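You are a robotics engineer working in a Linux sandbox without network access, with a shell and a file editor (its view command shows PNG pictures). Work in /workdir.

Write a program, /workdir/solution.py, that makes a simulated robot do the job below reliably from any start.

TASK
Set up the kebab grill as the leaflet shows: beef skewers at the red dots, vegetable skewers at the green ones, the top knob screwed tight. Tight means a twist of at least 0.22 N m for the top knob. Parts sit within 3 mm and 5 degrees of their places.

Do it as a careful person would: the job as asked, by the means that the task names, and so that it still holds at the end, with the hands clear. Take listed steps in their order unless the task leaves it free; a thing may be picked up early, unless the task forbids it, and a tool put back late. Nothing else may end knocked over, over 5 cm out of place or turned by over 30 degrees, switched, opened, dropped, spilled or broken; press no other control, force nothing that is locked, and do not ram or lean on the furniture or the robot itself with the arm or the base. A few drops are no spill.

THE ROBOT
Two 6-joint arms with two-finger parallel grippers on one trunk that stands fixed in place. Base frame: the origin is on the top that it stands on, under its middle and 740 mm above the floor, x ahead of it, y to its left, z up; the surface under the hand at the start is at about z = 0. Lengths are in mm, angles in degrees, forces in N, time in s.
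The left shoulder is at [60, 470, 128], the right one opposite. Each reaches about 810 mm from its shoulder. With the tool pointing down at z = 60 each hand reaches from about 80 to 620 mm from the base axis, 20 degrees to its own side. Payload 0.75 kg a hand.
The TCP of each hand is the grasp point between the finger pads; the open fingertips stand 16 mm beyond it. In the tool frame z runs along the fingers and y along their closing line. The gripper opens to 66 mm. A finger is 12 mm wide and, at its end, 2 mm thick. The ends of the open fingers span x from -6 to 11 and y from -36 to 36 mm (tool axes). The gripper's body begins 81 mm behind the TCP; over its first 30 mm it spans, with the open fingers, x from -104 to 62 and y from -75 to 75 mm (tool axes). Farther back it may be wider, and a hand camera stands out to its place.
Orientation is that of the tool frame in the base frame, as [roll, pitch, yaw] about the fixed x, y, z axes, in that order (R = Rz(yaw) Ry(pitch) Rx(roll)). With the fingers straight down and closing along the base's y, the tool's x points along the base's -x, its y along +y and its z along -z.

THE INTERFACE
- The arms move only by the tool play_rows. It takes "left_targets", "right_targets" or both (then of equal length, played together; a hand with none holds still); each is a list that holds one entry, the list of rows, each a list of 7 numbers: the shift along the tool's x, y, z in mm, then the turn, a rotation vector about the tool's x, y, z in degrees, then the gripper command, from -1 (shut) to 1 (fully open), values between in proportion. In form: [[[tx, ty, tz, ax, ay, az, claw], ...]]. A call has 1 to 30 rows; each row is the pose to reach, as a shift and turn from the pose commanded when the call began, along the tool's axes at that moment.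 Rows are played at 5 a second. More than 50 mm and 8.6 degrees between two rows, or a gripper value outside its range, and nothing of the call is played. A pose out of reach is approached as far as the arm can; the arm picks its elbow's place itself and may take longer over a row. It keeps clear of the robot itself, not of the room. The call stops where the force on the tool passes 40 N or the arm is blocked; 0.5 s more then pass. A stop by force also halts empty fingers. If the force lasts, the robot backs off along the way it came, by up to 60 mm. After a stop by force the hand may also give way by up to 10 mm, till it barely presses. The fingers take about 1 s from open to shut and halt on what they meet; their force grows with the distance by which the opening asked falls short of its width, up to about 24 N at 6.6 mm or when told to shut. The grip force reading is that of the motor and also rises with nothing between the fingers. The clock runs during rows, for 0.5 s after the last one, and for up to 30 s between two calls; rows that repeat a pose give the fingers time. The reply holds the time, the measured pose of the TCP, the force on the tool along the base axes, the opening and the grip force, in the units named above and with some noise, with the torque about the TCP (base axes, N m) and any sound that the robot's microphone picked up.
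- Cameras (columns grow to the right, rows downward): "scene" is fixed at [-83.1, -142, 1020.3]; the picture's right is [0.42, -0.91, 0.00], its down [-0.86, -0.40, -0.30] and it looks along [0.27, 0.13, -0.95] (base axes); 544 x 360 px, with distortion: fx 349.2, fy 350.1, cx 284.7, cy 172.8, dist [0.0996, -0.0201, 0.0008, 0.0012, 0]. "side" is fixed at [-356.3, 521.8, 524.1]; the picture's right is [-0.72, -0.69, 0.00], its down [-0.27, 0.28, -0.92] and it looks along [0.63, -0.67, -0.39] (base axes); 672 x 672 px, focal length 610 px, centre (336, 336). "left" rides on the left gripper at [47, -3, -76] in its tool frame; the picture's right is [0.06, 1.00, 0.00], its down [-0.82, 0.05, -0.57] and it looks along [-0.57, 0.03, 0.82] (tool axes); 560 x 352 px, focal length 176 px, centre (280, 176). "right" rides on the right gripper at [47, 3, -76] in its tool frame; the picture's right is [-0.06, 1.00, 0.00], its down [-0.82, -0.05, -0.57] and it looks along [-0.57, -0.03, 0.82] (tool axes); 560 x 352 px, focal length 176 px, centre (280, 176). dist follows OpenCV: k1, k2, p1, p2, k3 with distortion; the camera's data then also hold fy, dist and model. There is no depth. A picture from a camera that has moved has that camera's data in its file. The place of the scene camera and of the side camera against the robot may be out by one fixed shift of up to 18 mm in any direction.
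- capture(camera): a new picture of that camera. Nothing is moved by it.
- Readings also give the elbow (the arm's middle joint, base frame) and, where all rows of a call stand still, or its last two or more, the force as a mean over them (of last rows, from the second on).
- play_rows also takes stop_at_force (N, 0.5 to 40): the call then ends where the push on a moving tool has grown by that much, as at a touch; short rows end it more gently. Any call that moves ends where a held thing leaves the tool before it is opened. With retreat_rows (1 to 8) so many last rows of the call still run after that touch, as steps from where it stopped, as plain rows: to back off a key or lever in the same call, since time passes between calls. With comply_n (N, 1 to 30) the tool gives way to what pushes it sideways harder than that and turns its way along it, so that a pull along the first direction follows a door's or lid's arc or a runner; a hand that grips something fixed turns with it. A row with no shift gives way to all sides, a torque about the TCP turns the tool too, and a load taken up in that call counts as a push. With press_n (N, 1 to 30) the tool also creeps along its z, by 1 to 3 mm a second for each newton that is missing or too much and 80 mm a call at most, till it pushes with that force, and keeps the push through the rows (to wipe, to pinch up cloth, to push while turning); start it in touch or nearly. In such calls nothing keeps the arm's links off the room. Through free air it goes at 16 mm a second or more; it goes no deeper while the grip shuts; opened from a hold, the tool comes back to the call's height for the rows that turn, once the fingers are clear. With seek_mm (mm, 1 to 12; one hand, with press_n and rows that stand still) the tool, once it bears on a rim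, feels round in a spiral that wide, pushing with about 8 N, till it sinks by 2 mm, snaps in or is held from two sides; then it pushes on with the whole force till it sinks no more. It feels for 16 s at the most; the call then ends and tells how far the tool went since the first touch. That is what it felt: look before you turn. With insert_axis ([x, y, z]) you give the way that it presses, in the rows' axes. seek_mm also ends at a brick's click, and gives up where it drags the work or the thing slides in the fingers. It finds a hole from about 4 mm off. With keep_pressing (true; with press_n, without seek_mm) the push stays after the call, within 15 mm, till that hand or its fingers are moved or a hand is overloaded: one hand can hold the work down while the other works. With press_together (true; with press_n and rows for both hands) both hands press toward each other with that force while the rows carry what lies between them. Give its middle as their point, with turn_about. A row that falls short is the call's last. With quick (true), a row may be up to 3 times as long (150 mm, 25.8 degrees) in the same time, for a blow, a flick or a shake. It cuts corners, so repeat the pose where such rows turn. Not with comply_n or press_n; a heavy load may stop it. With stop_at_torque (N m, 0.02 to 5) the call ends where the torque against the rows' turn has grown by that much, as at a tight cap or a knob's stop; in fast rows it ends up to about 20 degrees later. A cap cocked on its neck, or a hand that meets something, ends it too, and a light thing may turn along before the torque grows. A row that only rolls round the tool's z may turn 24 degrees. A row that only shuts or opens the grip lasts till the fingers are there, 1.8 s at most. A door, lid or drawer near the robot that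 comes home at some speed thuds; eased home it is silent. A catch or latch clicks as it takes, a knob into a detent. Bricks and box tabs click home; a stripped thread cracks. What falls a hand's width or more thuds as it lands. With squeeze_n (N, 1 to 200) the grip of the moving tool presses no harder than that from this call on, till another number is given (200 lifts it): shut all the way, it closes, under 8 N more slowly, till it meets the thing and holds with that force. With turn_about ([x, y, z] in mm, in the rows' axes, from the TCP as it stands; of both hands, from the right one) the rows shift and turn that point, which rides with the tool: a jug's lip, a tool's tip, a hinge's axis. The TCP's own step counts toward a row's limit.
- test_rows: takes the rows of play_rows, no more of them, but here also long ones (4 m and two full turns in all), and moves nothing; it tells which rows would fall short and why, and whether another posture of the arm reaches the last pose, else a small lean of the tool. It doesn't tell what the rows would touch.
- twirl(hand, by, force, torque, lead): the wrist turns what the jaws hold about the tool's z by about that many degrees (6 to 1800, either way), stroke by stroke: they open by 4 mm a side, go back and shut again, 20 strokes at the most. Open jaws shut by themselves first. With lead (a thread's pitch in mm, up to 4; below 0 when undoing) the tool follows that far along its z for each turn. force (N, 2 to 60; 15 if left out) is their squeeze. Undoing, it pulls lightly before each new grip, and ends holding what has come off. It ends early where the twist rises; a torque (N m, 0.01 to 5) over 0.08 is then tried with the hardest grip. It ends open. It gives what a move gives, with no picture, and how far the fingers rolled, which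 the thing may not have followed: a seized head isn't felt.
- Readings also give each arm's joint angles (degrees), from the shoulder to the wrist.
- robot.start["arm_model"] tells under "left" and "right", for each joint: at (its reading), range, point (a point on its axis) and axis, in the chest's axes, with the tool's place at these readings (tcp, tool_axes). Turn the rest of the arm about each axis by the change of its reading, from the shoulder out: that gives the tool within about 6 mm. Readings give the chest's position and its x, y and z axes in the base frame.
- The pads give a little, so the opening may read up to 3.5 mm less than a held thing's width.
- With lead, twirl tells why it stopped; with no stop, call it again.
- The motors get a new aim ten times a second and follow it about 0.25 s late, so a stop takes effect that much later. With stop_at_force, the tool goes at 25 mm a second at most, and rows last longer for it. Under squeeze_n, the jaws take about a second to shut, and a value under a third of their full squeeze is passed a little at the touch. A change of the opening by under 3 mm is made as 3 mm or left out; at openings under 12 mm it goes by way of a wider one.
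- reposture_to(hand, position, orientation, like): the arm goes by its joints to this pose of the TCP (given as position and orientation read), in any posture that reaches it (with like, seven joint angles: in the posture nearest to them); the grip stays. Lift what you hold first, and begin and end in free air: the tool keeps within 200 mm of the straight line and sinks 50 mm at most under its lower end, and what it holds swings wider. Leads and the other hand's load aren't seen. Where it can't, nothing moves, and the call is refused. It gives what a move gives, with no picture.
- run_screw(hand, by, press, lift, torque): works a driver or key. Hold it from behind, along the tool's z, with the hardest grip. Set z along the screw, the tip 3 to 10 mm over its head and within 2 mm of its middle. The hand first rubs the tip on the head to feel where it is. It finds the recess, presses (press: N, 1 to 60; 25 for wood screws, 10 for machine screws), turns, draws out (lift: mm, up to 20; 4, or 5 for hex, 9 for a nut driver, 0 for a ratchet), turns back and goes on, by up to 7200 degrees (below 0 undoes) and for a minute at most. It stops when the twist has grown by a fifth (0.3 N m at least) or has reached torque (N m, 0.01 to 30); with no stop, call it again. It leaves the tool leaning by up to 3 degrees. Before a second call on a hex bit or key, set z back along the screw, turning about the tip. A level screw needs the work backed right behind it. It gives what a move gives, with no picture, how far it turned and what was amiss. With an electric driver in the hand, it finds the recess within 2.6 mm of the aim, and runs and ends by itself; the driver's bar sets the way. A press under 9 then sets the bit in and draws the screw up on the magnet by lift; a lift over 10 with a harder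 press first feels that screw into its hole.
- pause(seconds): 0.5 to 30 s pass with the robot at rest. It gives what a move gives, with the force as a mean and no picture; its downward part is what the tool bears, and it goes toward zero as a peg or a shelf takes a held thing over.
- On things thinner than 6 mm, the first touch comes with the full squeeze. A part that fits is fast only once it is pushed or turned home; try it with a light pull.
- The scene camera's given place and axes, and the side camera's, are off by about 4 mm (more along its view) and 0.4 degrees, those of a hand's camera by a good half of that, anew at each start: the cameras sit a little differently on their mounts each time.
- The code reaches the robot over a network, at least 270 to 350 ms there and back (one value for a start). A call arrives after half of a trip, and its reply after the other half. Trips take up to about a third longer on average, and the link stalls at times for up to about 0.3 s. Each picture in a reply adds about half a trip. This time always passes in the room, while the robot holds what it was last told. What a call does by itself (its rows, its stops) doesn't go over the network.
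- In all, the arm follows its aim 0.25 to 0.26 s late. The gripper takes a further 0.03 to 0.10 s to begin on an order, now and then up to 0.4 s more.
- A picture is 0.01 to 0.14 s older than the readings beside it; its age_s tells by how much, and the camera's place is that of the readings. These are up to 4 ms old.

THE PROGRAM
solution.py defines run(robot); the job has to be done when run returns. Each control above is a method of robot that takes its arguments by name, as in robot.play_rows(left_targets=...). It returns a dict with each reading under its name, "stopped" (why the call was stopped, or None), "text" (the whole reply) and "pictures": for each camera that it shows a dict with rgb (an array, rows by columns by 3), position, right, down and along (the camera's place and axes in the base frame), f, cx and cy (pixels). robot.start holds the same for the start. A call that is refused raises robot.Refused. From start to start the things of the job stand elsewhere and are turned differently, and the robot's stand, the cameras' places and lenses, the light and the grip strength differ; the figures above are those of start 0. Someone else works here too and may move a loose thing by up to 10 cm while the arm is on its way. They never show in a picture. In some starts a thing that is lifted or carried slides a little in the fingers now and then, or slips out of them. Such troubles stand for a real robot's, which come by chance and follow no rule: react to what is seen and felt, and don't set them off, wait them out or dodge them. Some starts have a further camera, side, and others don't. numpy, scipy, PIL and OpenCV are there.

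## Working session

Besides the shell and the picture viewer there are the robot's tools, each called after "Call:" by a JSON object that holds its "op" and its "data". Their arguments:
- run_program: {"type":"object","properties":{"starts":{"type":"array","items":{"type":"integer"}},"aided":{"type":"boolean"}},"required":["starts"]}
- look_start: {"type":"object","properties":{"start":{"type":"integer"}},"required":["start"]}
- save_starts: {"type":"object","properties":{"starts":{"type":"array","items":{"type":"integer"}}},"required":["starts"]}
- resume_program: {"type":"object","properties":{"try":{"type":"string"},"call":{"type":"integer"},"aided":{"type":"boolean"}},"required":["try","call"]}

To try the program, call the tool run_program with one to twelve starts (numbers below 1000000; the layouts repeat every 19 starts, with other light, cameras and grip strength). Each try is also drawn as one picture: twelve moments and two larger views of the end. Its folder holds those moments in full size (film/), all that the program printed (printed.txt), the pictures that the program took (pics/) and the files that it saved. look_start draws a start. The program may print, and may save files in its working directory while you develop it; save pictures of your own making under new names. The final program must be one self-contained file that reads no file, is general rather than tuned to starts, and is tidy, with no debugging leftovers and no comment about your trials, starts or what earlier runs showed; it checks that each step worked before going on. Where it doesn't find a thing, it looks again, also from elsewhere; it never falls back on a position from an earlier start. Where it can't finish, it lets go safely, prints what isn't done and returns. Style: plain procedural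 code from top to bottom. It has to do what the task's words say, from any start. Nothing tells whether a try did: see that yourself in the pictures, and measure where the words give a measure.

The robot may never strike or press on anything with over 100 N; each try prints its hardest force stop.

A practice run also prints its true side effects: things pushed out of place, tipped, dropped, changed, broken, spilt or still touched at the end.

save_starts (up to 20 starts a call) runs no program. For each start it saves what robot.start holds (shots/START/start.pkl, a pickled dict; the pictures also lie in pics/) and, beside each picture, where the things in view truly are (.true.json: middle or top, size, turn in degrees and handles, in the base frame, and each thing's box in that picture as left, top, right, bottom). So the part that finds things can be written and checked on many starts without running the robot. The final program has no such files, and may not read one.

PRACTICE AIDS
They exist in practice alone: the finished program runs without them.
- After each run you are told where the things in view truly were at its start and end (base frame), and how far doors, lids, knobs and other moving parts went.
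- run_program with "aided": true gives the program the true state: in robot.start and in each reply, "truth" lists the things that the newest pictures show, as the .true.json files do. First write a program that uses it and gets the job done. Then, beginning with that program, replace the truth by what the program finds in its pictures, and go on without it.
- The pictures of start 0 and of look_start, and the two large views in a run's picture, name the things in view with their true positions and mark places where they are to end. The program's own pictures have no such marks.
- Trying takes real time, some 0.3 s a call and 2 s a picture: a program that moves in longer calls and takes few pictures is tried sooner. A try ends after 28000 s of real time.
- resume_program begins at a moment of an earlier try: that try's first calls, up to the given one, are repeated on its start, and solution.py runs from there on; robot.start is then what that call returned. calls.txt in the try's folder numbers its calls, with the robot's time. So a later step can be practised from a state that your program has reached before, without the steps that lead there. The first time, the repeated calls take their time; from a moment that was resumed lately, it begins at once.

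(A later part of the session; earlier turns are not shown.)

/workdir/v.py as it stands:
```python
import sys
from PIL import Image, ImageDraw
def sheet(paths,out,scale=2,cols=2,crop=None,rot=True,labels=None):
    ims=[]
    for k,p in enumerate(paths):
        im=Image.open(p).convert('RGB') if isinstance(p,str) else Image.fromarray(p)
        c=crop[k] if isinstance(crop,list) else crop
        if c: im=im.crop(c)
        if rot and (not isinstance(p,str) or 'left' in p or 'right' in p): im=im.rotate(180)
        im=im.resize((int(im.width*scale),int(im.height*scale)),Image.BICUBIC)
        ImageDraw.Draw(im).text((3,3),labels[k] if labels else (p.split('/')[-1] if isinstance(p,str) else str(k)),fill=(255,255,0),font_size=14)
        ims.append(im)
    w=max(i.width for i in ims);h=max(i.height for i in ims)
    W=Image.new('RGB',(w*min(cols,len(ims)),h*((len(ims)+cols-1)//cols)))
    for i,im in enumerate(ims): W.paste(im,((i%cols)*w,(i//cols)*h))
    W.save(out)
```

```bash
cd /workdir && cat src/f_parts.py src/g_survey.py
```

```text
# ---------------------------------------------------------------- the parts and how they look

SKEWERS = ("beef skewer", "vegetable skewer")
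SHAPES = {"collar": [[28, 0, 10], [20, 0, 20]], "guard": [[23, 0, 164]], "cup": [[26, 0, 13], [10, 0, 42]],
          "star": [[73, 0, 4], [13, 0, 16]], "knob": [[17, 0, 22]], **{k: [[2, 0, 30], [19, 30, 150], [5, 150, 190]] for k in SKEWERS}}
IN_RACK = 12.0
parts = []


def outline(edges, eye):
    """The edges that lie on the outline of a convex body."""
    normal = unit(np.cross(edges[:, 3:6], edges[:, :3] - eye))
    normal *= np.where((normal * edges[:, 6:9]).sum(1) < 0, -1, 1)[:, None]
    return edges[((normal @ edges[:, :3].T).max(1) - (normal * edges[:, :3]).sum(1)) < 0.15]


def part_edges(kind, T):
    """The edges of a part that a camera at T in its frame can see."""
    eye, solid = T[:3, 3], [[0, 0, 0.1, 0, 0.1]]
    if kind == "collar":
        edges = [ring(27.9, 10.7, 48), ring(18.1, 21, 32), ring(12.3, 21, 28), ring(28, -0.5, 48, side=1, eye=eye),
                 flanks(28, 2, 8, 3, eye), flanks(20.2, 12, 17, 4, eye)]
        solid = [[0, 0, 19, 0, 19], [0, 0, 27, 1, 10]]
    elif kind == "guard":
        edges = [ring(22.6, 164, 44), ring(21, 164, 44), flanks(22.6, 4, 160, 24, eye)]
        edges += [ring(22.6, z, 30, side=1, eye=eye) for z in (0, 13.5, 144)]
    elif kind == "cup":
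        edges = [ring(26, 13, 60), ring(9.5, 41.7, 24), ring(4.8, 42, 16), ring(20.3, 2.9, 30, side=-1, eye=eye), flanks(9.9, 15, 38, 5, eye)]
        solid = [[0, 0, 9, 0, 41]]
    elif kind == "star":
        edges = [ring(12.7, 16, 24), ring(4.6, 16, 12)]
        for a in np.arange(6) * np.pi / 3:
            edges += [ring(12.2, 3.4, 12, at=polar(PEGS, a)[:2]), ring(9.2, 3.4, 12, at=polar(PEGS, a)[:2])]
            edges += [[np.r_[polar(r, a, 3.6) + polar(3.7, a + s), polar(1, a), polar(1, a + s), 0, 0, 0]]
                      for r in (20, 28, 36, 44) for s in (-np.pi / 2, np.pi / 2)]
        solid = [[0, 0, 12, 0, 15]]
    elif kind == "knob":
        edges = [outline(np.vstack([ring(r, z, 70, -LIGHT) for r, z in ((12.9, 21.4), (16.7, 15.8), (16.7, 6.1))] + [flanks(16.7, 8, 14, 3, eye, -LIGHT)]), eye)]
    else:
        colour = RED if kind == SKEWERS[0] else -RED
        edges = [outline(np.vstack([ring(r, z, 24, colour) for r, z in ((2, 190), (4.7, 183.5), (4.7, 156.5), (3.4, 154.5))]
                                   + [flanks(4.7, 159, 181, 8, eye, colour)]), eye)]
    edges = np.vstack(edges)
    return edges[unblocked(eye, edges[:, :3], solid)]


def edge_scores(view, edges, poses):
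    """How well the picture shows the edges, for each of their poses against the camera."""
    if "slope" not in view:
        smooth = cv2.GaussianBlur(view["rgb"], (0, 0), 1.0)
        view["slope"] = [cv2.Sobel(smooth, -1, *d) / -8 for d in ((1, 0), (0, 1))]
    uv, ahead, outside = (project(view, apply(poses, edges[:, :3] + 0.2 * d), np.eye(4)) for d in (0, edges[:, 3:6], edges[:, 6:9]))
    along = unit(ahead - uv)
    normal = along[..., ::-1] * [1, -1]
    normal *= np.where(((outside - uv) * normal).sum(-1, keepdims=True) < 0, -1, 1)
    gx, gy = (sample(g, uv) for g in view["slope"])
    fall, stray = (gx * n[..., :1] + gy * n[..., 1:] for n in (normal, along))
    s = np.where(edges[:, 9:].any(1), (fall * edges[:, 9:]).sum(-1), norm(fall, axis=-1) / 1.7) - norm(stray, axis=-1) / 1.7
    seen = sample(view["open"], uv) > 0.99
    return (seen * s / (np.abs(s) + 2)).sum(1) / np.maximum(seen.sum(1), 0.6 * len(edges) + 1)


def walls_round(T):
    """The upright cylinders that may hide a part at this pose."""
    rows = np.vstack([group for group in posts.values()]).astype(float)
    return rows[(norm(rows[:, :2] - T[:2, 3], axis=1) > 25) & (rows[:, 4] > T[2, 3] + 3)]


def locate(views, kind, T, reach, rise=1.0):
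    """Looks for a standing part within reach of its supposed pose; returns its pose and the share of its edges that agree."""
    walls = walls_round(T)

    def model(C):
        edges = part_edges(kind, C)
        return edges[unblocked(apply(T, C[:3, 3]), apply(T, edges[:, :3]), walls)]

    step = min(norm(v["T"][:3, 3] - apply(T, [0, 0, SHAPES[kind][-1][2]])) for v in views) / 90
    shifts = np.arange(-reach, reach + step, step)
    yaws = rad(np.arange(-30, 30, 3) if reach > 8 else np.arange(-6, 7, 2)) if kind == "star" else [0.0]
    x, y, yaw = (a.ravel() for a in np.meshgrid(shifts, shifts, yaws))
    poses = frame(np.c_[x, y, 0 * x] + T[:3, 3], turn(2, yaw) @ T[:3, :3])
    score = sum(edge_scores(v, model(inv(T) @ v["T"]), inv(v["T"]) @ poses) for v in views)
    best = T, 0.0
    for _ in range(3):
        k = np.argmax(score)
        P = poses[k]
        shots = [(v, lambda u, v=v: inv(P @ nudge(u)) @ v["T"], model) for v in views]
        u, _, share, count = fit(shots, np.zeros(6), [4, 4, rise, 1e-4, 1e-4, 0.05 if kind == "star" else 1e-4])
        if count >= 12 and share > best[1] + 0.05:
            best = P @ nudge(u), share
        score[np.hypot(x - x[k], y - y[k]) < 3 * step] = -9
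    return best


def part_balls(kind):
    """Balls (x, y, z, radius) that fill a part."""
    rows = []
    for r, foot, top in SHAPES[kind]:
        size = min(r, max((top - foot) / 2, 4))
        heights = np.linspace(foot + size, top - size, min(int((top - foot) / size), 7)) if top - foot > 2.5 * size else [(foot + top) / 2]
        n = min(int(np.ceil(2 * np.pi * (r - size) / size)), 18)
        rows += [[*p, size] for z in heights for p in polar(r - size, np.linspace(0, 2 * np.pi, max(n, 1), endpoint=False), z)]
    return np.array(rows)


def upright(T):
    return T[2, 2] > 0.97


def mark_part(part):
    T = part["T"]
    if upright(T):
        posts[part["name"]] = np.array([[*T[:2, 3], r, T[2, 3] + foot, T[2, 3] + top] for r, foot, top in SHAPES[part["kind"]]])
    else:
        balls = part_balls(part["kind"])
        posts[part["name"]] = np.array([[x, y, r, z - r, z + r] for (x, y, z), r in zip(apply(T, balls[:, :3]), balls[:, 3])])


def add_part(kind, T):
    parts.append({"kind": kind, "name": "%s %d" % (kind, 1 + sum(p["kind"] == kind for p in parts)), "T": T, "placed": False})
    mark_part(parts[-1])

# ---------------------------------------------------------------- survey of the table from above

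CELL = 2.5
GRID = np.stack(np.meshgrid(np.arange(-100, 760, CELL), np.arange(-560, 560, CELL), [0.0], indexing="ij"), -1)[:, :, 0]
PATCH = np.stack(np.meshgrid(*[np.arange(-50, 51) * CELL] * 2, indexing="ij"), -1)
RACK = np.array([[i * 62.0, j * 62.0, 0] for i in (-1, 0, 1) for j in (-0.5, 0.5)])


def add_shades(view):
    """Adds maps of how grey, light, red and green each pixel is against the wood of the table."""
    logs = np.log(view["rgb"] + 6)
    warm, plum, light = logs @ [1, 0, -1], logs @ [1, -2, 1], logs.mean(-1)
    table = GRID[(GRID[..., 0] > 0) & (GRID[..., 0] < 560) & (np.abs(GRID[..., 1]) < 400)][::7]
    uv = project(view, table)
    wood = sample(np.dstack([warm, plum, light]).astype(np.float32), uv[sample(view["open"], uv) > 0.99])
    wood = np.median(wood[wood[:, 0] >= np.percentile(wood[:, 0], 45)], 0)
    view["shades"] = np.dstack([np.clip((wood[0] - warm - 0.04) / 0.28, 0, 1), np.clip(light - wood[2], -1, 1),
                                np.clip((plum - wood[1] - 0.15) / 0.4, 0, 1), np.clip((wood[1] - plum - 0.15) / 0.3, 0, 1)]).astype(np.float32)
    return view


def from_above(view, z):
    return sample(view["shades"], project(view, GRID + [0, 0, z]))


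def band(r0, r1, at=(0, 0)):
    r = norm(PATCH - at, axis=-1)
    return np.clip(np.minimum(r - r0 if r0 else CELL, r1 - r) / CELL + 0.5, 0, 1)


def mean_in(image, mask):
    return cv2.filter2D(image, -1, (mask / mask.sum()).astype(np.float32), borderType=cv2.BORDER_REPLICATE)


def peaks(score, least, apart, count):
    """Places and heights of the best peaks of a score map."""
    score, found = score.copy(), []
    while len(found) < count and score.max() > least:
        at = GRID.reshape(-1, 3)[np.argmax(score)]
        found.append((at, float(score.max())))
        score[norm(GRID - at, axis=-1) < apart] = -9
    return found


def spot_base(view):
    top = from_above(view, PLATE)
    both = top[..., 0] + top[..., 1]
    found = peaks(np.minimum(mean_in(top[..., 0], band(60, 97)), mean_in(both, band(85, 99)) - mean_in(both, band(104, 116))), 0.45, 200, 1)
    return found[0][0] if found else None


def star_mask(yaw, grow):
    mask = band(0, 12 + grow)
    for a in yaw + np.arange(6) * np.pi / 3:
        along, across = PATCH @ [np.cos(a), np.sin(a)], PATCH @ [-np.sin(a), np.cos(a)]
        spoke = np.clip((2.5 + grow - np.abs(across)) / CELL + 0.5, 0, 1) * (along > 0) * (along < PEGS - 9)
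        mask = np.maximum.reduce([mask, spoke, band(max(8 - grow, 0), 11 + grow, polar(PEGS, a)[:2])])
    return mask


def ring_score(view, r, z):
    """How well the picture's edges run round a level circle about each place."""
    top = cv2.GaussianBlur(sample(view["rgb"], project(view, GRID + [0, 0, z])), (0, 0), 0.6)
    slope = ((cv2.Sobel(top, -1, 0, 1) + 1j * cv2.Sobel(top, -1, 1, 0)) ** 2).mean(-1) / 64
    slope /= np.abs(slope) + 9
    kernel = band(r - 2.5, r + 2.5)
    kernel = kernel * np.exp(2j * bearing(PATCH)) / kernel.sum()
    return sum(cv2.filter2D(np.float32(f(slope)), -1, np.float32(f(kernel))) for f in (np.real, np.imag))


def part_scores(view):
    """For each kind of part, how well it would explain the picture at each place, and how much this picture counts there."""
    grey, light = np.moveaxis(from_above(view, 12)[..., :2], -1, 0)
    body, hole, round_it = mean_in(grey, band(15, 25)), mean_in(grey, band(0, 8)), mean_in(grey, band(31, 40))
    scores = {"cup": np.minimum(body, hole + 0.1) - round_it,
              "collar": body - round_it - 0.8 * hole + 0.4 * mean_in(light, band(15, 25)),
              "knob": np.minimum(mean_in(grey, band(0, 14)) - mean_in(grey, band(21, 29)), -1.3 * mean_in(light, band(0, 6))),
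              "guard": ring_score(view, 22, 164)}
    grey = from_above(view, 4)[..., 0]
    scores["star"] = np.max([mean_in(grey, star_mask(a, 0)) - 1.5 * mean_in(grey, band(0, 82) * (1 - star_mask(a, 5)))
                             for a in rad(np.arange(0, 60, 5))], 0)
    eye = view["T"][:3, 3]
    steep = np.float32((eye[2] / norm(GRID - eye, axis=-1)) ** 4)
    return {kind: (score, steep * sample(view["open"], project(view, GRID + [0, 0, SHAPES[kind][0][2]]))) for kind, score in scores.items()}


def skewer_scores(view):
    """How well a beef or a vegetable skewer, standing at each place, would explain the picture."""
    return np.mean([from_above(view, z)[..., 2:] for z in np.arange(50, 195, 12)], 0)


def spot_rack(view):
    food = skewer_scores(view).max(-1)
    food = mean_in(food, band(0, 6)) - 0.7 * mean_in(food, band(22, 34))
    yaws = rad(np.arange(0, 180, 3))
    racks = np.array([mean_in(food, sum(band(0, 3, p[:2]) for p in RACK @ turn(2, a).T)) for a in yaws])
    found = peaks(racks.max(0), 0.12, 200, 1)
    return frame(found[0][0], turn(2, yaws[np.argmax(racks.max((1, 2)))])) if found else None


def spot_leaflet(view):
    """The middle of the leaflet's foot, with x into the leaflet, and the foot's length; None if it isn't seen."""
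    top = from_above(view, 5)
    paper = (cv2.GaussianBlur(top[..., 0], (0, 0), 1) > 0.4) & (GRID[..., 0] > 380) & (GRID[..., 0] < 680)
    paper |= (top[..., 2:].max(-1) > 0.2) | (top[..., 1] < -0.5)
    paper = ndimage.binary_opening(ndimage.binary_fill_holes(paper & (GRID[..., 0] > 380)), np.ones((27, 45)))
    labels, n = ndimage.label(paper & (np.abs(GRID[..., 1]) < 480))
    if not n:
        return None
    paper = labels == 1 + np.argmax(np.bincount(labels.ravel())[1:])
    columns = np.flatnonzero(paper.any(0))
    foot = GRID[paper.argmax(0)[columns], columns]
    foot = foot[foot[:, 0] < np.percentile(foot[:, 0], 20) + 25]
    slope, x = np.polyfit(foot[:, 1], foot[:, 0], 1)
    y = (foot[0, 1] + foot[-1, 1]) / 2
    return frame([x + slope * y, y, 0], turn(2, -np.arctan(slope))), foot[-1, 1] - foot[0, 1]


def best_views(views, kind, T, count=2):
    """The hand pictures that show a place best."""
    top = SHAPES[kind][-1][2]
    P = apply(T, np.r_[polar(SHAPES[kind][-1][0], np.arange(6.0), top), [[0, 0, top / 2]]])
    walls = walls_round(T)
    rated = [((sample(v["open"], project(v, P)) * unblocked(v["T"][:3, 3], P, walls)).mean() ** 4 * v["T"][2, 3]
              / norm(v["T"][:3, 3] - P[-1]) ** 2, i) for i, v in enumerate(views) if "hand" in v]
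    return [views[i] for worth, i in sorted(rated, reverse=True)[:count] if worth > 4e-4]


def find_standing(views, kind, count, taken):
    """Poses of up to so many parts of a kind, away from the places that are taken."""
    for view in views:
        if "scores" not in view:
            view["scores"] = part_scores(add_shades(view))
    score, weight = np.moveaxis([view["scores"][kind] for view in views], 1, 0)
    score = (score * weight).sum(0) / (weight.sum(0) + 0.2)
    score[(GRID[..., 0] < 40) | (np.abs(GRID[..., 1]) > 520)] = 0
    for x, y, r in taken:
        score[np.hypot(GRID[..., 0] - x, GRID[..., 1] - y) < r] = 0
    found = []
    for at, height in peaks(score, {"collar": 0.2, "guard": 0.25}.get(kind, 0.35), 40, count + 6):
        T = frame(at + UP * grill["T"][2, 3])
        shown = best_views(views, kind, T)
        T, share = locate(shown, kind, T, 12) if shown else (T, 0)
        if share > 0.55:
            found.append((share + height, T))
    return [T for _, T in sorted(found, key=lambda f: -f[0])[:count]]


def taken_places(but=None):
    rows = [[*grill["T"][:2, 3], 112]] + [[*p[:2], 40] for p in posts["rack"]]
    return rows + [[*p["T"][:2, 3], SHAPES[p["kind"]][0][0] + 12] for p in parts if p is not but and not p["placed"]]


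def mark_rack(T):
    places = apply(T, RACK)
    posts["rack"] = np.array([[*p[:2], r, 0, top] for r, top in ((11, 38), (36, 9)) for p in places])
    return places


def stand_clear():
    """Marks what is fixed in the room and takes both hands out of the picture."""
    posts["mast"] = np.array([[0, 0, 55, 0, 110], [-20, 0, 45, 0, 250], [-60, 0, 45, 200, 400], [-110, 0, 50, 350, 600]], float)
    slabs["wall"] = frame([800, 0, 0]), np.array([150, 2000, 2000])
    slabs["other kit"] = frame([450, 750, 0]), np.array([250, 300, 220])
    slabs["leaflet"] = frame([440, -170, 0], turn(1, rad(28))) @ frame([100, 0, 160]), np.array([100, 280, 170])
    slabs["unknown"] = frame([380, 0, 0]), np.array([320, 320, 205])
    for h in HANDS:
        renew_aim(h)
        T = arms[h]["T"]
        a = bearing(T[:3, 3] - SHOULDER[h])
        glide(h, frame(T[:3, 3] + polar(-45, a, 60), turn(2, a) @ turn(1, rad(-12)) @ turn(2, -a) @ T[:3, :3]), 1.0)
    slabs["tall"] = frame([275, 40, 0]), np.array([70, 90, 260])
    for h in HANDS:
        park(h)


def survey():
    """Finds the base, the leaflet and the rack, calibrates the arms and finds all parts."""
    scene = add_shades(look("scene"))
    at, rack, leaflet = spot_base(scene), spot_rack(scene), spot_leaflet(scene)
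    grill["T"] = frame(at)
    del slabs["tall"]
    mark_base(25)
    slabs["unknown"] = frame([380, 0, 0]), np.array([280, 300, 165])
    posts["rack"] = np.array([[*p[:2], 35, 0, 205] for p in apply(rack, RACK)])
    views = [scene] + calibrate()
    shift = frame(np.r_[grill["T"][:2, 3] - at[:2], 0])
    bot["scene"] = scene["T"] = shift @ scene["T"]
    slabs["leaflet"] = shift @ leaflet[0] @ frame([-10, 0, 0], turn(1, rad(28))) @ frame([100, 0, 160]), np.array([100, leaflet[1] / 2 + 15, 170])
    places = mark_rack(shift @ rack)
    food = np.array([skewer_scores(scene)[norm(GRID - p, axis=-1) < 7].mean(0) for p in places])
    order = np.argsort(food[:, 1] - food[:, 0])
    for k, p in enumerate(places[order]):
        add_part(SKEWERS[k // 3], frame(p + UP * (grill["T"][2, 3] + IN_RACK)))
    for kind, count in (("star", 1), ("collar", 1), ("cup", 6), ("knob", 1), ("guard", 1)):
        for T in find_standing(views, kind, count, taken_places()):
            add_part(kind, T)
    del slabs["unknown"]
    return views
```

```bash
cd /workdir && cat src/h_work.py src/x_dev.py src/y_full.py mk.sh lib.py
```

```text
# ---------------------------------------------------------------- taking and setting parts

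# height of the fingers' lowest corner on the part, how far they reach past its axis, its width, room to open, tilts by preference
GRASPS = {"collar": (1.5, 5, 56, 10, (53, 46, 57)), "guard": (141, 12, 45, 21, (50, 60, 40, 70)),
          "cup": (19, 11, 20, 24, (25, 33, 15, 42, 50)), "star": (5.5, 6, 25, 22, (20, 30, 10, 40, 50)),
          "knob": (3, 8, 33, 22, (20, 10, 28, 36)), **{k: (156, 12, 9.6, 26, (25, 35, 15, 45, 55)) for k in SKEWERS}}
# height of the part's foot on the grill, how far above that it meets its guide, and how far above it comes in
SEATS = {"collar": (45, 175, 222), "guard": (55, 10, 214), "cup": (45, 12, 28), "star": (220, 34, 48), "knob": (247, 7, 24),
         **{k: (60, 27, 42) for k in SKEWERS}}
AZIMUTHS = rad(np.arange(0, 360, 10))
# how much better it is to have the camera above the fingers than under them
OVERHEAD = {"collar": 0, "guard": -4, "cup": 3, "star": 0, "knob": 4, **{k: -12 for k in SKEWERS}}
BACK, LIFT, PITCH = 45.0, 45.0, 1.25


def grasp_pose(kind, tilt, roll, azimuth=0.0):
    """The tool's pose in the frame of the part that it holds."""
    low, past = GRASPS[kind][:2]
    return frame([0, 0, low + past * np.cos(tilt) + 6 * np.sin(tilt)], tool_axes(azimuth, tilt, roll)) @ frame([0, 0, past - 16])


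def room_for(h, T, opening, skip=()):
    """How much room the arm has at each of these tool poses; the fingertips may come closer than the rest."""
    balls = hand_balls(opening)
    balls[:, 3] -= np.clip(balls[:, 2] + 20, 0, 30) * 0.3
    q = ik(h, T).reshape(-1, 6)
    free = deg(np.minimum(q - arms[h]["offset"] - JOINT_LOW, JOINT_HIGH - q + arms[h]["offset"]).min(1))
    return np.minimum(clearance(h, q, balls, tuple(skip) + (OTHER[h],)), 8 + free).reshape(T.shape[:-2])


def all_grasps(kind):
    """Tool poses on a part by tilt, by side of the camera and by azimuth."""
    return np.array([[grasp_pose(kind, rad(tilt), roll, AZIMUTHS) for roll in (0, np.pi)] for tilt in GRASPS[kind][4]])


def room_to_take(h, part, G):
    width, spare = GRASPS[part["kind"]][2:4]
    T = part["T"] @ G
    return room_for(h, np.stack([T, T @ frame([0, 0, -BACK]), raised(T, LIFT)]), width + spare, [part["name"]]).min(0)


def room_to_set(h, kind, seat, G):
    T, top = seat @ G, SEATS[kind][2]
    poses = [T @ frame([0, 0, -BACK])] + [raised(T, z) for z in np.linspace(0, top, 2 + top // 70)]
    return room_for(h, np.stack(poses), GRASPS[kind][2] + 0.75 * GRASPS[kind][3]).min(0)


def seat_of(kind, place):
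    """Where a part belongs: on the post, or on the peg of that number."""
    return grill["T"] @ frame(polar(0 if place is None else PEGS, (place or 0) * np.pi / 3, SEATS[kind][0]))


def choose_move(loose, places):
    """Takes the place that is hardest to fill, and gives it with the best part, hand and grasp, and the room that the arm has."""
    kind = loose[0]["kind"]
    G = all_grasps(kind)
    take = np.array([[room_to_take(h, part, G) for h in HANDS] for part in loose])
    twist = np.array([[np.abs(ik(h, part["T"] @ G)[..., 3]) for h in HANDS] for part in loose])
    liking = -1.5 * np.arange(len(G))[:, None, None] + np.array([[0], [OVERHEAD[kind]]]) - max(OVERHEAD[kind], 0)
    choices = []
    for place in places:
        put = np.array([room_to_set(h, kind, seat_of(kind, place), G) for h in HANDS])
        put = np.tile(put.reshape(put.shape[:3] + (6, -1)).max(3), 6) if kind == "star" else put.max(3, keepdims=True)
        room = np.minimum(take, put)
        worth = np.minimum(room, 18) + 3 * np.minimum(room - 6, 0) + liking + 0.03 * np.minimum(take, 40) - 0.5 * twist
        k = np.unravel_index(np.argmax(worth), worth.shape)
        choices.append((np.maximum(worth.max((1, 2, 3, 4)), 0).sum(), place, loose[k[0]], HANDS[k[1]], G[k[2:]], room[k]))
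    return min(choices, key=lambda c: c[0])[1:]


def hold(h, part, G):
    """Notes the tool's pose on the part that it holds."""
    part["grasp"] = G
    balls = part_balls(part["kind"])
    arms[h]["load"] = np.c_[apply(inv(G), balls[:, :3]), balls[:, 3]]


def holding(h, part):
    return abs(arms[h]["opening"] + 1.5 - GRASPS[part["kind"]][2]) < 4.5


def food_edges(view, C):
    """Edges between the pieces of food on a skewer, as the camera at C in its frame sees them."""
    a, z = np.meshgrid(bearing(C[:3, 3]) + np.linspace(-0.6, 0.6, 7), np.arange(45, 150, 0.2), indexing="ij")
    P = polar(11, a, z)
    edges = np.dstack([P, polar(1, a + np.pi / 2), 0 * P + UP, 0 * P]).reshape(-1, 12)
    uv, normal, strength = edge_profiles(view, C, edges, 0)
    fall, strength = sample(view["rgb"], uv - normal) - sample(view["rgb"], uv + normal), strength[:, 1].reshape(a.shape)
    edges[:, 9:] = unit(fall)
    return edges[((strength == ndimage.maximum_filter1d(strength, 35)) & (strength > 7)).ravel()]


def take(h, part, G):
    """Goes for the part and lifts it; False if it isn't where it was or isn't caught."""
    kind, arm = part["kind"], arms[h]
    width, spare = GRASPS[kind][2:4]
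    park(OTHER[h])
    set_grip(h, width + spare, 1)
    if not travel(h, ik(h, part["T"] @ G @ frame([0, 0, -BACK]))):
        trouble("there is no way to the " + kind)
    T, share = locate([look(h)], kind, part["T"], 12)
    log("locate", part["name"], share, T[:3, 3] - part["T"][:3, 3])
    if share < 0.55:
        return False
    part["T"] = T
    mark_part(part)
    glide(h, T @ G @ frame([0, 0, -BACK + 10]), 0.3)
    glide(h, T @ G, 0.3)
    settle(h, (0, 0, 8), 1.2, 3)
    miss = miss_at(h, (0, 0, 8))
    set_grip(h, 0, 1)
    log("shut", miss, arm["opening"], bot["reply"][h + "_grasp_force"])
    if not holding(h, part):
        set_grip(h, width + spare, 1)
        glide(h, arm["T"] @ frame([0, 0, -BACK]))
        return False
    view = look(h) if kind in SKEWERS else None
    G = inv(T) @ (view["tool"] if view else arm["T"])
    G = G @ frame([0, apply(inv(G), [0, 0, GRASPS[kind][0] + 8])[1], 0])
    part["food"] = food_edges(view, G @ arm["mount"]) if view else np.zeros((0, 12))
    del posts[part["name"]]
    hold(h, part, G)
    glide(h, raised(fk(h, arm["goal"]), LIFT), 0.25)
    return holding(h, part)


def measure_hold(h, part):
    """Looks how the part sits in the fingers; returns the picture."""
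    kind, G, view, eye = part["kind"], part["grasp"], look(h), arms[h]["mount"]
    pinch = frame([0, 0, 16 - GRASPS[kind][1]]) @ frame(R=inv(G)[:3, :3] @ turn(2, bearing(G[:3, 1]) - np.pi / 2))

    def model(C):
        return np.vstack([part_edges(kind, C), part["food"]])

    def refine(start, spread):
        u, _, share, _ = fit([(view, lambda u: inv(pinch @ nudge(u) @ inv(pinch) @ start) @ eye, model)], np.zeros(6), spread)
        return share, pinch @ nudge(u) @ inv(pinch) @ start

    lean = 0.02 if kind in SKEWERS + ("guard", "star") else 0.008
    share, pose = refine(inv(G), [1.0, 0.2, 0.15 if kind == "cup" else 0.4, 0.005, lean, 0.02 if kind == "star" else 1e-4])
    x, z, pitch = (a.ravel() for a in np.meshgrid(np.arange(-5, 5.1), np.arange(-12, 4.1), rad(np.arange(-14, 14.1, 0.02 / lean))))
    slides = pinch @ frame(np.c_[x, 0 * x, z], turn(1, pitch)) @ inv(pinch) @ inv(G)
    score = edge_scores(view, model(G @ eye), inv(eye) @ slides) - 0.004 * np.hypot(2 * x, z) - 0.2 * np.abs(pitch)
    wide = refine(slides[np.argmax(score)], [1.0, 0.2, 0.5, 0.005, lean, 0.03 if kind == "star" else 1e-4])
    for name, (s, P) in (("hold", (share, pose)), ("wide", wide)):
        D = inv(pinch) @ P @ G @ pinch
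        log(name, kind, s, D[:3, 3], deg(rotvec(D[:3, :3])))
    if wide[0] > share + 0.15:
        share, pose = wide
    view.update(kind=kind, G0=G, G1=inv(pose), holder=view["tool"], food=part["food"])
    if share > 0.45:
        hold(h, part, inv(pose))
    return view


def check_base(view, h):
    """Follows small shifts of the base in a hand's picture; False if the base isn't where it was."""
    for *centre, r in arms[h]["load"]:
        cover(view, centre + r * np.vstack([np.eye(3), -np.eye(3)]) * 1.3, 2, arms[h]["mount"])
    B = grill["T"]
    shot = view, lambda u: inv(B @ nudge(np.r_[u[:3], 0, 0, u[3]])) @ view["T"], base_edges
    u, H, share, count = fit([shot], np.zeros(4), [1.0, 1.0, 0.4, 0.01])
    log("base", share, count, u * [1, 1, 1, 57])
    return share > 0.4 or count < 10


def bring(h, part, place):
    """Carries the part to above its place; returns its turn there, as suits the arm."""
    kind = part["kind"]
    turns = frame(R=turn(2, AZIMUTHS[::6] if kind == "star" else AZIMUTHS))
    room = room_to_set(h, kind, seat_of(kind, place) @ turns, part["grasp"])
    qs = ik(h, raised(seat_of(kind, place) @ turns @ part["grasp"], SEATS[kind][2]))
    worth = np.minimum(room, 20) - 0.5 * np.abs(qs[:, 3]) - 0.3 * np.abs(qs - arms[h]["q"]).sum(1)
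    for k in np.argsort(-worth)[:4]:
        log("bring", room[k], deg(qs[k]))
        if room[k] > 1 and travel(h, qs[k], 14, True):
            return turns[k]
    trouble("there is no way to the place of the " + kind)


def lower(h, part, seat):
    """Lowers the part onto its guide and down till it bears; False, with the part raised again, if it doesn't go on."""
    kind, G = part["kind"], part["grasp"]
    _, entry, top = SEATS[kind]
    foot = inv(G)[:3, 3]

    def state():
        at, miss = apply(inv(seat), apply(arms[h]["T"], foot)), miss_at(h, foot)
        log("  at", at, "miss", miss, bot["reply"][h + "_force"])
        return at[2], -miss[2]

    def sink(z, pace=0.15):
        if glide(h, raised(seat @ G, z), pace):
            trouble("the %s was stopped on its way down" % kind)
        return state()

    def descend(start, end):
        return all(sink(z)[1] < 5 for z in np.linspace(start, end, 2 + int(start - end) // 22)[1:])

    def feel_in():
        for radius in (0, 1.5, 3.0, 4.5, 6.0):
            if radius:
                play(h, ik(h, frame(polar(radius * np.r_[np.ones(12), 0], np.arange(13) * np.pi / 5.5, entry - 7)) @ seat @ G))
            z, lag = state() if radius else sink(entry - 7, 0.1)
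            if lag < 3.5:
                return True
        return False

    if top > entry + 25:
        glide(h, raised(seat @ G, top), 0.2)
        settle(h, foot, 1.5, 2)
    if descend(top, entry + 5):
        settle(h, foot, 0.7, 4)
        state()
        if feel_in() and (entry < 30 or descend(entry - 7, 6)):
            z, lag = sink(-5)
            if lag < 3 and kind != "knob":
                z, lag = sink(-10)
            if z < 6:
                sink(z - 0.5)
                return True
    glide(h, raised(seat @ G, top), 0.2)
    return False


def release(h, part):
    width, spare = GRASPS[part["kind"]][2:4]
    set_grip(h, width + 0.75 * spare, 2)
    arms[h]["load"] = np.zeros((0, 4))
    glide(h, fk(h, arms[h]["goal"]) @ frame([0, 0, -BACK]), 0.3)


def screw_down(h, part, seat):
    """Turns the held knob down the stud, stroke by stroke, till it is tight."""
    arm, G = arms[h], part["grasp"]

    def turned(a, z):
        return seat @ frame(polar(0, a, z), turn(2, a)) @ G

    angles = rad(np.arange(-180, 181, 5))
    fits = np.minimum(room_for(h, turned(angles, 0), 48), room_for(h, turned(angles, -12), 48)) > 5
    fits &= np.abs(np.gradient(ik(h, turned(angles, 0)), axis=0)).max(1) < 0.25
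    fits[36] = True
    labels = ndimage.label(fits)[0]
    low, high = angles[labels == labels[36]][[0, -1]]
    a, z = 0.0, apply(inv(seat), apply(arm["T"], inv(G)[:3, 3]))[2] - 1.5
    log("range", deg(low), deg(high), z)
    for stroke in range(int(14 * 2 * np.pi / (high - low))):
        sink = PITCH * (a - low) / (2 * np.pi)
        stopped = follow(h, ik(h, turned(np.linspace(a, low, 60), np.linspace(z, z - sink, 60))), 1.0, stop_at_torque=0.3)
        z = max(z - sink, -12)
        log("stroke", stroke, stopped, z, apply(inv(seat), apply(arm["T"], inv(G)[:3, 3])), bot["reply"][h + "_force"], 100 * np.array(bot["reply"][h + "_moment"]), arm["opening"])
        if stopped:
            return True
        set_grip(h, 46, 1)
        follow(h, ik(h, turned(np.linspace(low, high, 60), z)), 1.15)
        a = high
        if stroke % 4 == 0:
            T, share = locate([look(h)], "knob", raised(seat, z), 3, 4.0)
            log("knob at", share, apply(inv(seat), T[:3, 3]))
        set_grip(h, 0, 1)
    return False


def mount(place, part, h, G, room):
    kind = part["kind"]
    log("MOUNT", part["name"], place, h, room, deg(np.arccos(-G[2, 2])), "under" if G[2, 0] < 0 else "over", deg(ik(h, part["T"] @ G)))
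    if room < 1 or not take(h, part, G):
        return False
    spin = bring(h, part, place)
    for _ in range(3):
        check_base(measure_hold(h, part), h)
        seat = seat_of(kind, place) @ spin
        if lower(h, part, seat):
            break
    else:
        trouble("the %s doesn't go on" % kind)
    if kind == "knob":
        screw_down(h, part, seat)
        return True
    release(h, part)
    view = look(h)
    T, share = locate([view], kind, seat, 6 if kind in SKEWERS else 3, 4.0)
    log("PLACED", part["name"], share, apply(inv(seat), T[:3, 3]))
    part.update(T=seat, placed=True)
    grill["on"][part["name"]] = [[*apply(inv(grill["T"]), seat[:3, 3])[:2], r, SEATS[kind][0] + foot, SEATS[kind][0] + top] for r, foot, top in SHAPES[kind]]
    mark_base()
    check_base(view, h)
    return True


def find_again(part):
    """Looks for a part that isn't where it was."""
    for h in HANDS:
        set_grip(h, FULL, 1)
        arms[h]["load"] = np.zeros((0, 4))
        park(h)
    views = [look("scene")]
    views[0]["T"] = bot["scene"]
    for h in HANDS:
        eyes = part["T"][:3, 3] * [1, 1, 0] + polar(dice.uniform(0, 200, 400), dice.uniform(-np.pi, np.pi, 400), dice.uniform(280, 380, 400))
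        qs = viewpoints(h, part["T"][:3, 3] * [1, 1, 0], eyes, dice.uniform(-np.pi, np.pi, 400), 20)
        good = np.flatnonzero(clearance(h, qs) > 30)
        if len(good) and travel(h, qs[good[np.argmin(norm(eyes[good, :2] - part["T"][:2, 3], axis=1))]]):
            views.append(look(h))
            park(h)
    found = find_standing(views, part["kind"], 1, taken_places(part)) if part["kind"] not in SKEWERS else []
    log("AGAIN", part["name"], [T[:3, 3] - part["T"][:3, 3] for T in found])
    if not found:
        trouble("the %s isn't found" % part["kind"])
    part["T"] = found[0]
    mark_part(part)


STEPS = (("collar", [None]), ("guard", [None]), ("cup", range(6)), (SKEWERS[0], (1, 3, 5)), (SKEWERS[1], (0, 2, 4)), ("star", [None]), ("knob", [None]))


def assemble():
    for kind, places in STEPS:
        for attempt in range(len(places) + 4):
            free = [k for k in places if k not in [p.get("place", -1) for p in parts if p["kind"] == kind and p["placed"]]]
            if not free:
                break
            place, part, *how = choose_move([p for p in parts if p["kind"] == kind and not p["placed"]], free)
            try:
                done = mount(place, part, *how)
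            except RuntimeError as why:
                log("TROUBLE", why)
                look("left"), look("right"), look("scene")
                raise
            if done:
                part.update(place=place, placed=True)
            else:
                find_again(part)
            checkpoint(part["name"])

import pickle, time, traceback, base64
LOG=[]; META=[]; COUNT={'calls':0,'pics':0}
np.set_printoptions(precision=1,suppress=True,linewidth=200)
def log(*a):
    LOG.append('%d %.0fs p%d '%(COUNT['calls'],bot['reply']['clock'],COUNT['pics'])+' '.join('%.2f'%x if isinstance(x,(float,np.floating)) else str(np.array(x)).replace('\n','') if isinstance(x,list) else str(x) for x in a))
class Spy:
    def __init__(s,r): s.r=r; s.start=r.start; s.Refused=r.Refused
    def __getattr__(s,n):
        def f(**k):
            COUNT['calls']+=1; COUNT['pics']+=n=='capture'
            o=getattr(s.r,n)(**k)
            if n!='capture':
                if o.get('stopped') or n not in('play_rows','pause','reposture_to'): log(n,'|',o.get('stopped'),'|',o['text'][:400] if n!='play_rows' else '')
                TRACE.append((COUNT['calls'],n,{a:b for a,b in o.items() if a not in('pictures','truth')}))
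            else: TRUTH[COUNT['pics']]=o.get('truth')
            return o
        return f
TRACE=[]; TRUTH={}; STATES={}
_look=look
def look(camera):
    v=_look(camera); v['n']=COUNT['pics']; v['opening']=arms[camera]['opening'] if camera in HANDS else 0; META.append(v); return v
def checkpoint(tag):
    STATES[COUNT['calls']]=pickle.dumps(dict(arms=arms,posts=posts,slabs=slabs,grill={k:x for k,x in grill.items()},parts=parts,count=COUNT,bot={k:x for k,x in bot.items() if k not in('robot','reply')})); log('CHECKPOINT',tag)
def restore(robot,blob):
    S=pickle.loads(base64.b64decode(blob)); bot['robot']=robot
    for d,k in ((arms,'arms'),(posts,'posts'),(slabs,'slabs'),(grill,'grill'),(COUNT,'count')): d.clear(); d.update(S[k])
    bot.update(S['bot']); parts[:]=S['parts']; COUNT['pics']=0; call('pause',seconds=0.5)
def run(robot):
    t0=time.time()
    try: dev_main(Spy(robot))
    except Exception: LOG.append(traceback.format_exc()[-900:]); print(LOG[-1][-300:])
    finally:
        open('log.txt','w').write('\n'.join(LOG)+'\n')
        keep=[{k:x for k,x in v.items() if k not in('rgb','open','shades','scores','slope')} for v in META]
        pickle.dump(dict(views=keep,arms=arms,grill=grill,parts=parts,posts=posts,trace=TRACE,truth=TRUTH,states=STATES),open('out.pkl','wb'))
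        print('real %.0f s'%(time.time()-t0),COUNT)
def dev_main(robot):
    wake(robot); stand_clear(); survey(); log('survey',' '.join('%s%d,%d'%(p['name'][:2],*p['T'][:2,3]) for p in parts)); checkpoint('survey')
    assemble()
    h=[h for h in HANDS if len(arms[h]['load'])][0]; arm=arms[h]; T0=arm['T']; B=grill['T']
    for k in range(1,12):
        play(h,[ik(h,B@frame(R=turn(2,rad(-3*k)))@inv(B)@T0)]*3); m=bot['reply'][h+'_moment']
        log('more',3*k,100*np.array(m),deg(arm['goal']-arm['q']),arm['opening'],bot['reply']['text'].count('sound'))
        if m[2]>0.6: break
    set_grip(h,50,2); arm['load']=np.zeros((0,4)); renew_aim(h); glide(h,arm['T']@frame([0,0,-BACK])); check_base(look(h),h); park(h); look('scene')
#!/bin/bash
cd /workdir && cat src/[a-h]_*.py "$@" > solution.py && python -c "import ast;ast.parse(open('solution.py').read())" && wc -l solution.py
import glob,pickle,sys,time
exec(''.join(open(f).read() for f in sorted(glob.glob('/workdir/src/[a-h]_*.py'))))
from v import sheet
np.set_printoptions(precision=2,suppress=True,linewidth=200)
def draw(v,T,e,scale=3,crop=None,dim=True):
    im=cv2.resize(np.clip(v['rgb']*((0.7+0.3*v['open'][...,None]) if dim else 1),0,255).astype(np.uint8),None,fx=scale,fy=scale,interpolation=cv2.INTER_CUBIC)
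    if e is not None and len(e):
        for p in (project(v,e[:,:3],T)+.5)*scale-.5: cv2.circle(im,(int(round(p[0])),int(round(p[1]))),1 if scale>2 else 0,(255,0,255),-1)
    if crop is not None:
        pad=400*scale; im=np.pad(im,((pad,pad),(pad,pad),(0,0))); x0,y0=[int(np.clip(c,-380,700)*scale)+pad for c in crop[:2]]
        im=im[y0:y0+int((crop[3]-crop[1])*scale),x0:x0+int((crop[2]-crop[0])*scale)]
    return np.ascontiguousarray(im)
def load_out(d):
    O=pickle.load(open(d+'/out.pkl','rb'))
    for v in O.get('views',[]): v['rgb']=v['rgb'].astype(np.float32); v['open']=v['open'].astype(np.float32)
    return O
def load_run(d):
    from PIL import Image
    O=pickle.load(open(d+'/out.pkl','rb')); files=sorted(f for f in glob.glob(d+'/pics/*.png') if not f.split('/')[-1].startswith('000'))
    V={}
    for v,f in zip(O['views'],files):
        v['rgb']=np.asarray(Image.open(f).convert('RGB'),np.float32); v['open']=np.ones(v['rgb'].shape[:2],np.float32); V[v['n']]=v
        if 'hand' in v: cover_fingers(v,O['arms'][v['hand']]['mount'],v['opening'])
    O['V']=V; return O
def held_pic(v,scale=2,crop=(140,20,420,300),G='G1'):
    if G in v:
        C=v[G]@inv(v['holder'])@v['T']; return draw(v,C,np.vstack([part_edges(v['kind'],C),v.get('food',np.zeros((0,12)))]),scale,crop,False)
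    return draw(v,None,None,scale,crop,False)
posts['mast']=np.array([[0,0,55,0,110.]])
```

```bash
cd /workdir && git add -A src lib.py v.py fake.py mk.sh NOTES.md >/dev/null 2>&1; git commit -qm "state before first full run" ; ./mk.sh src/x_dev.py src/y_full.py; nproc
```

```text
1439 solution.py
2bash: git: command not found
```

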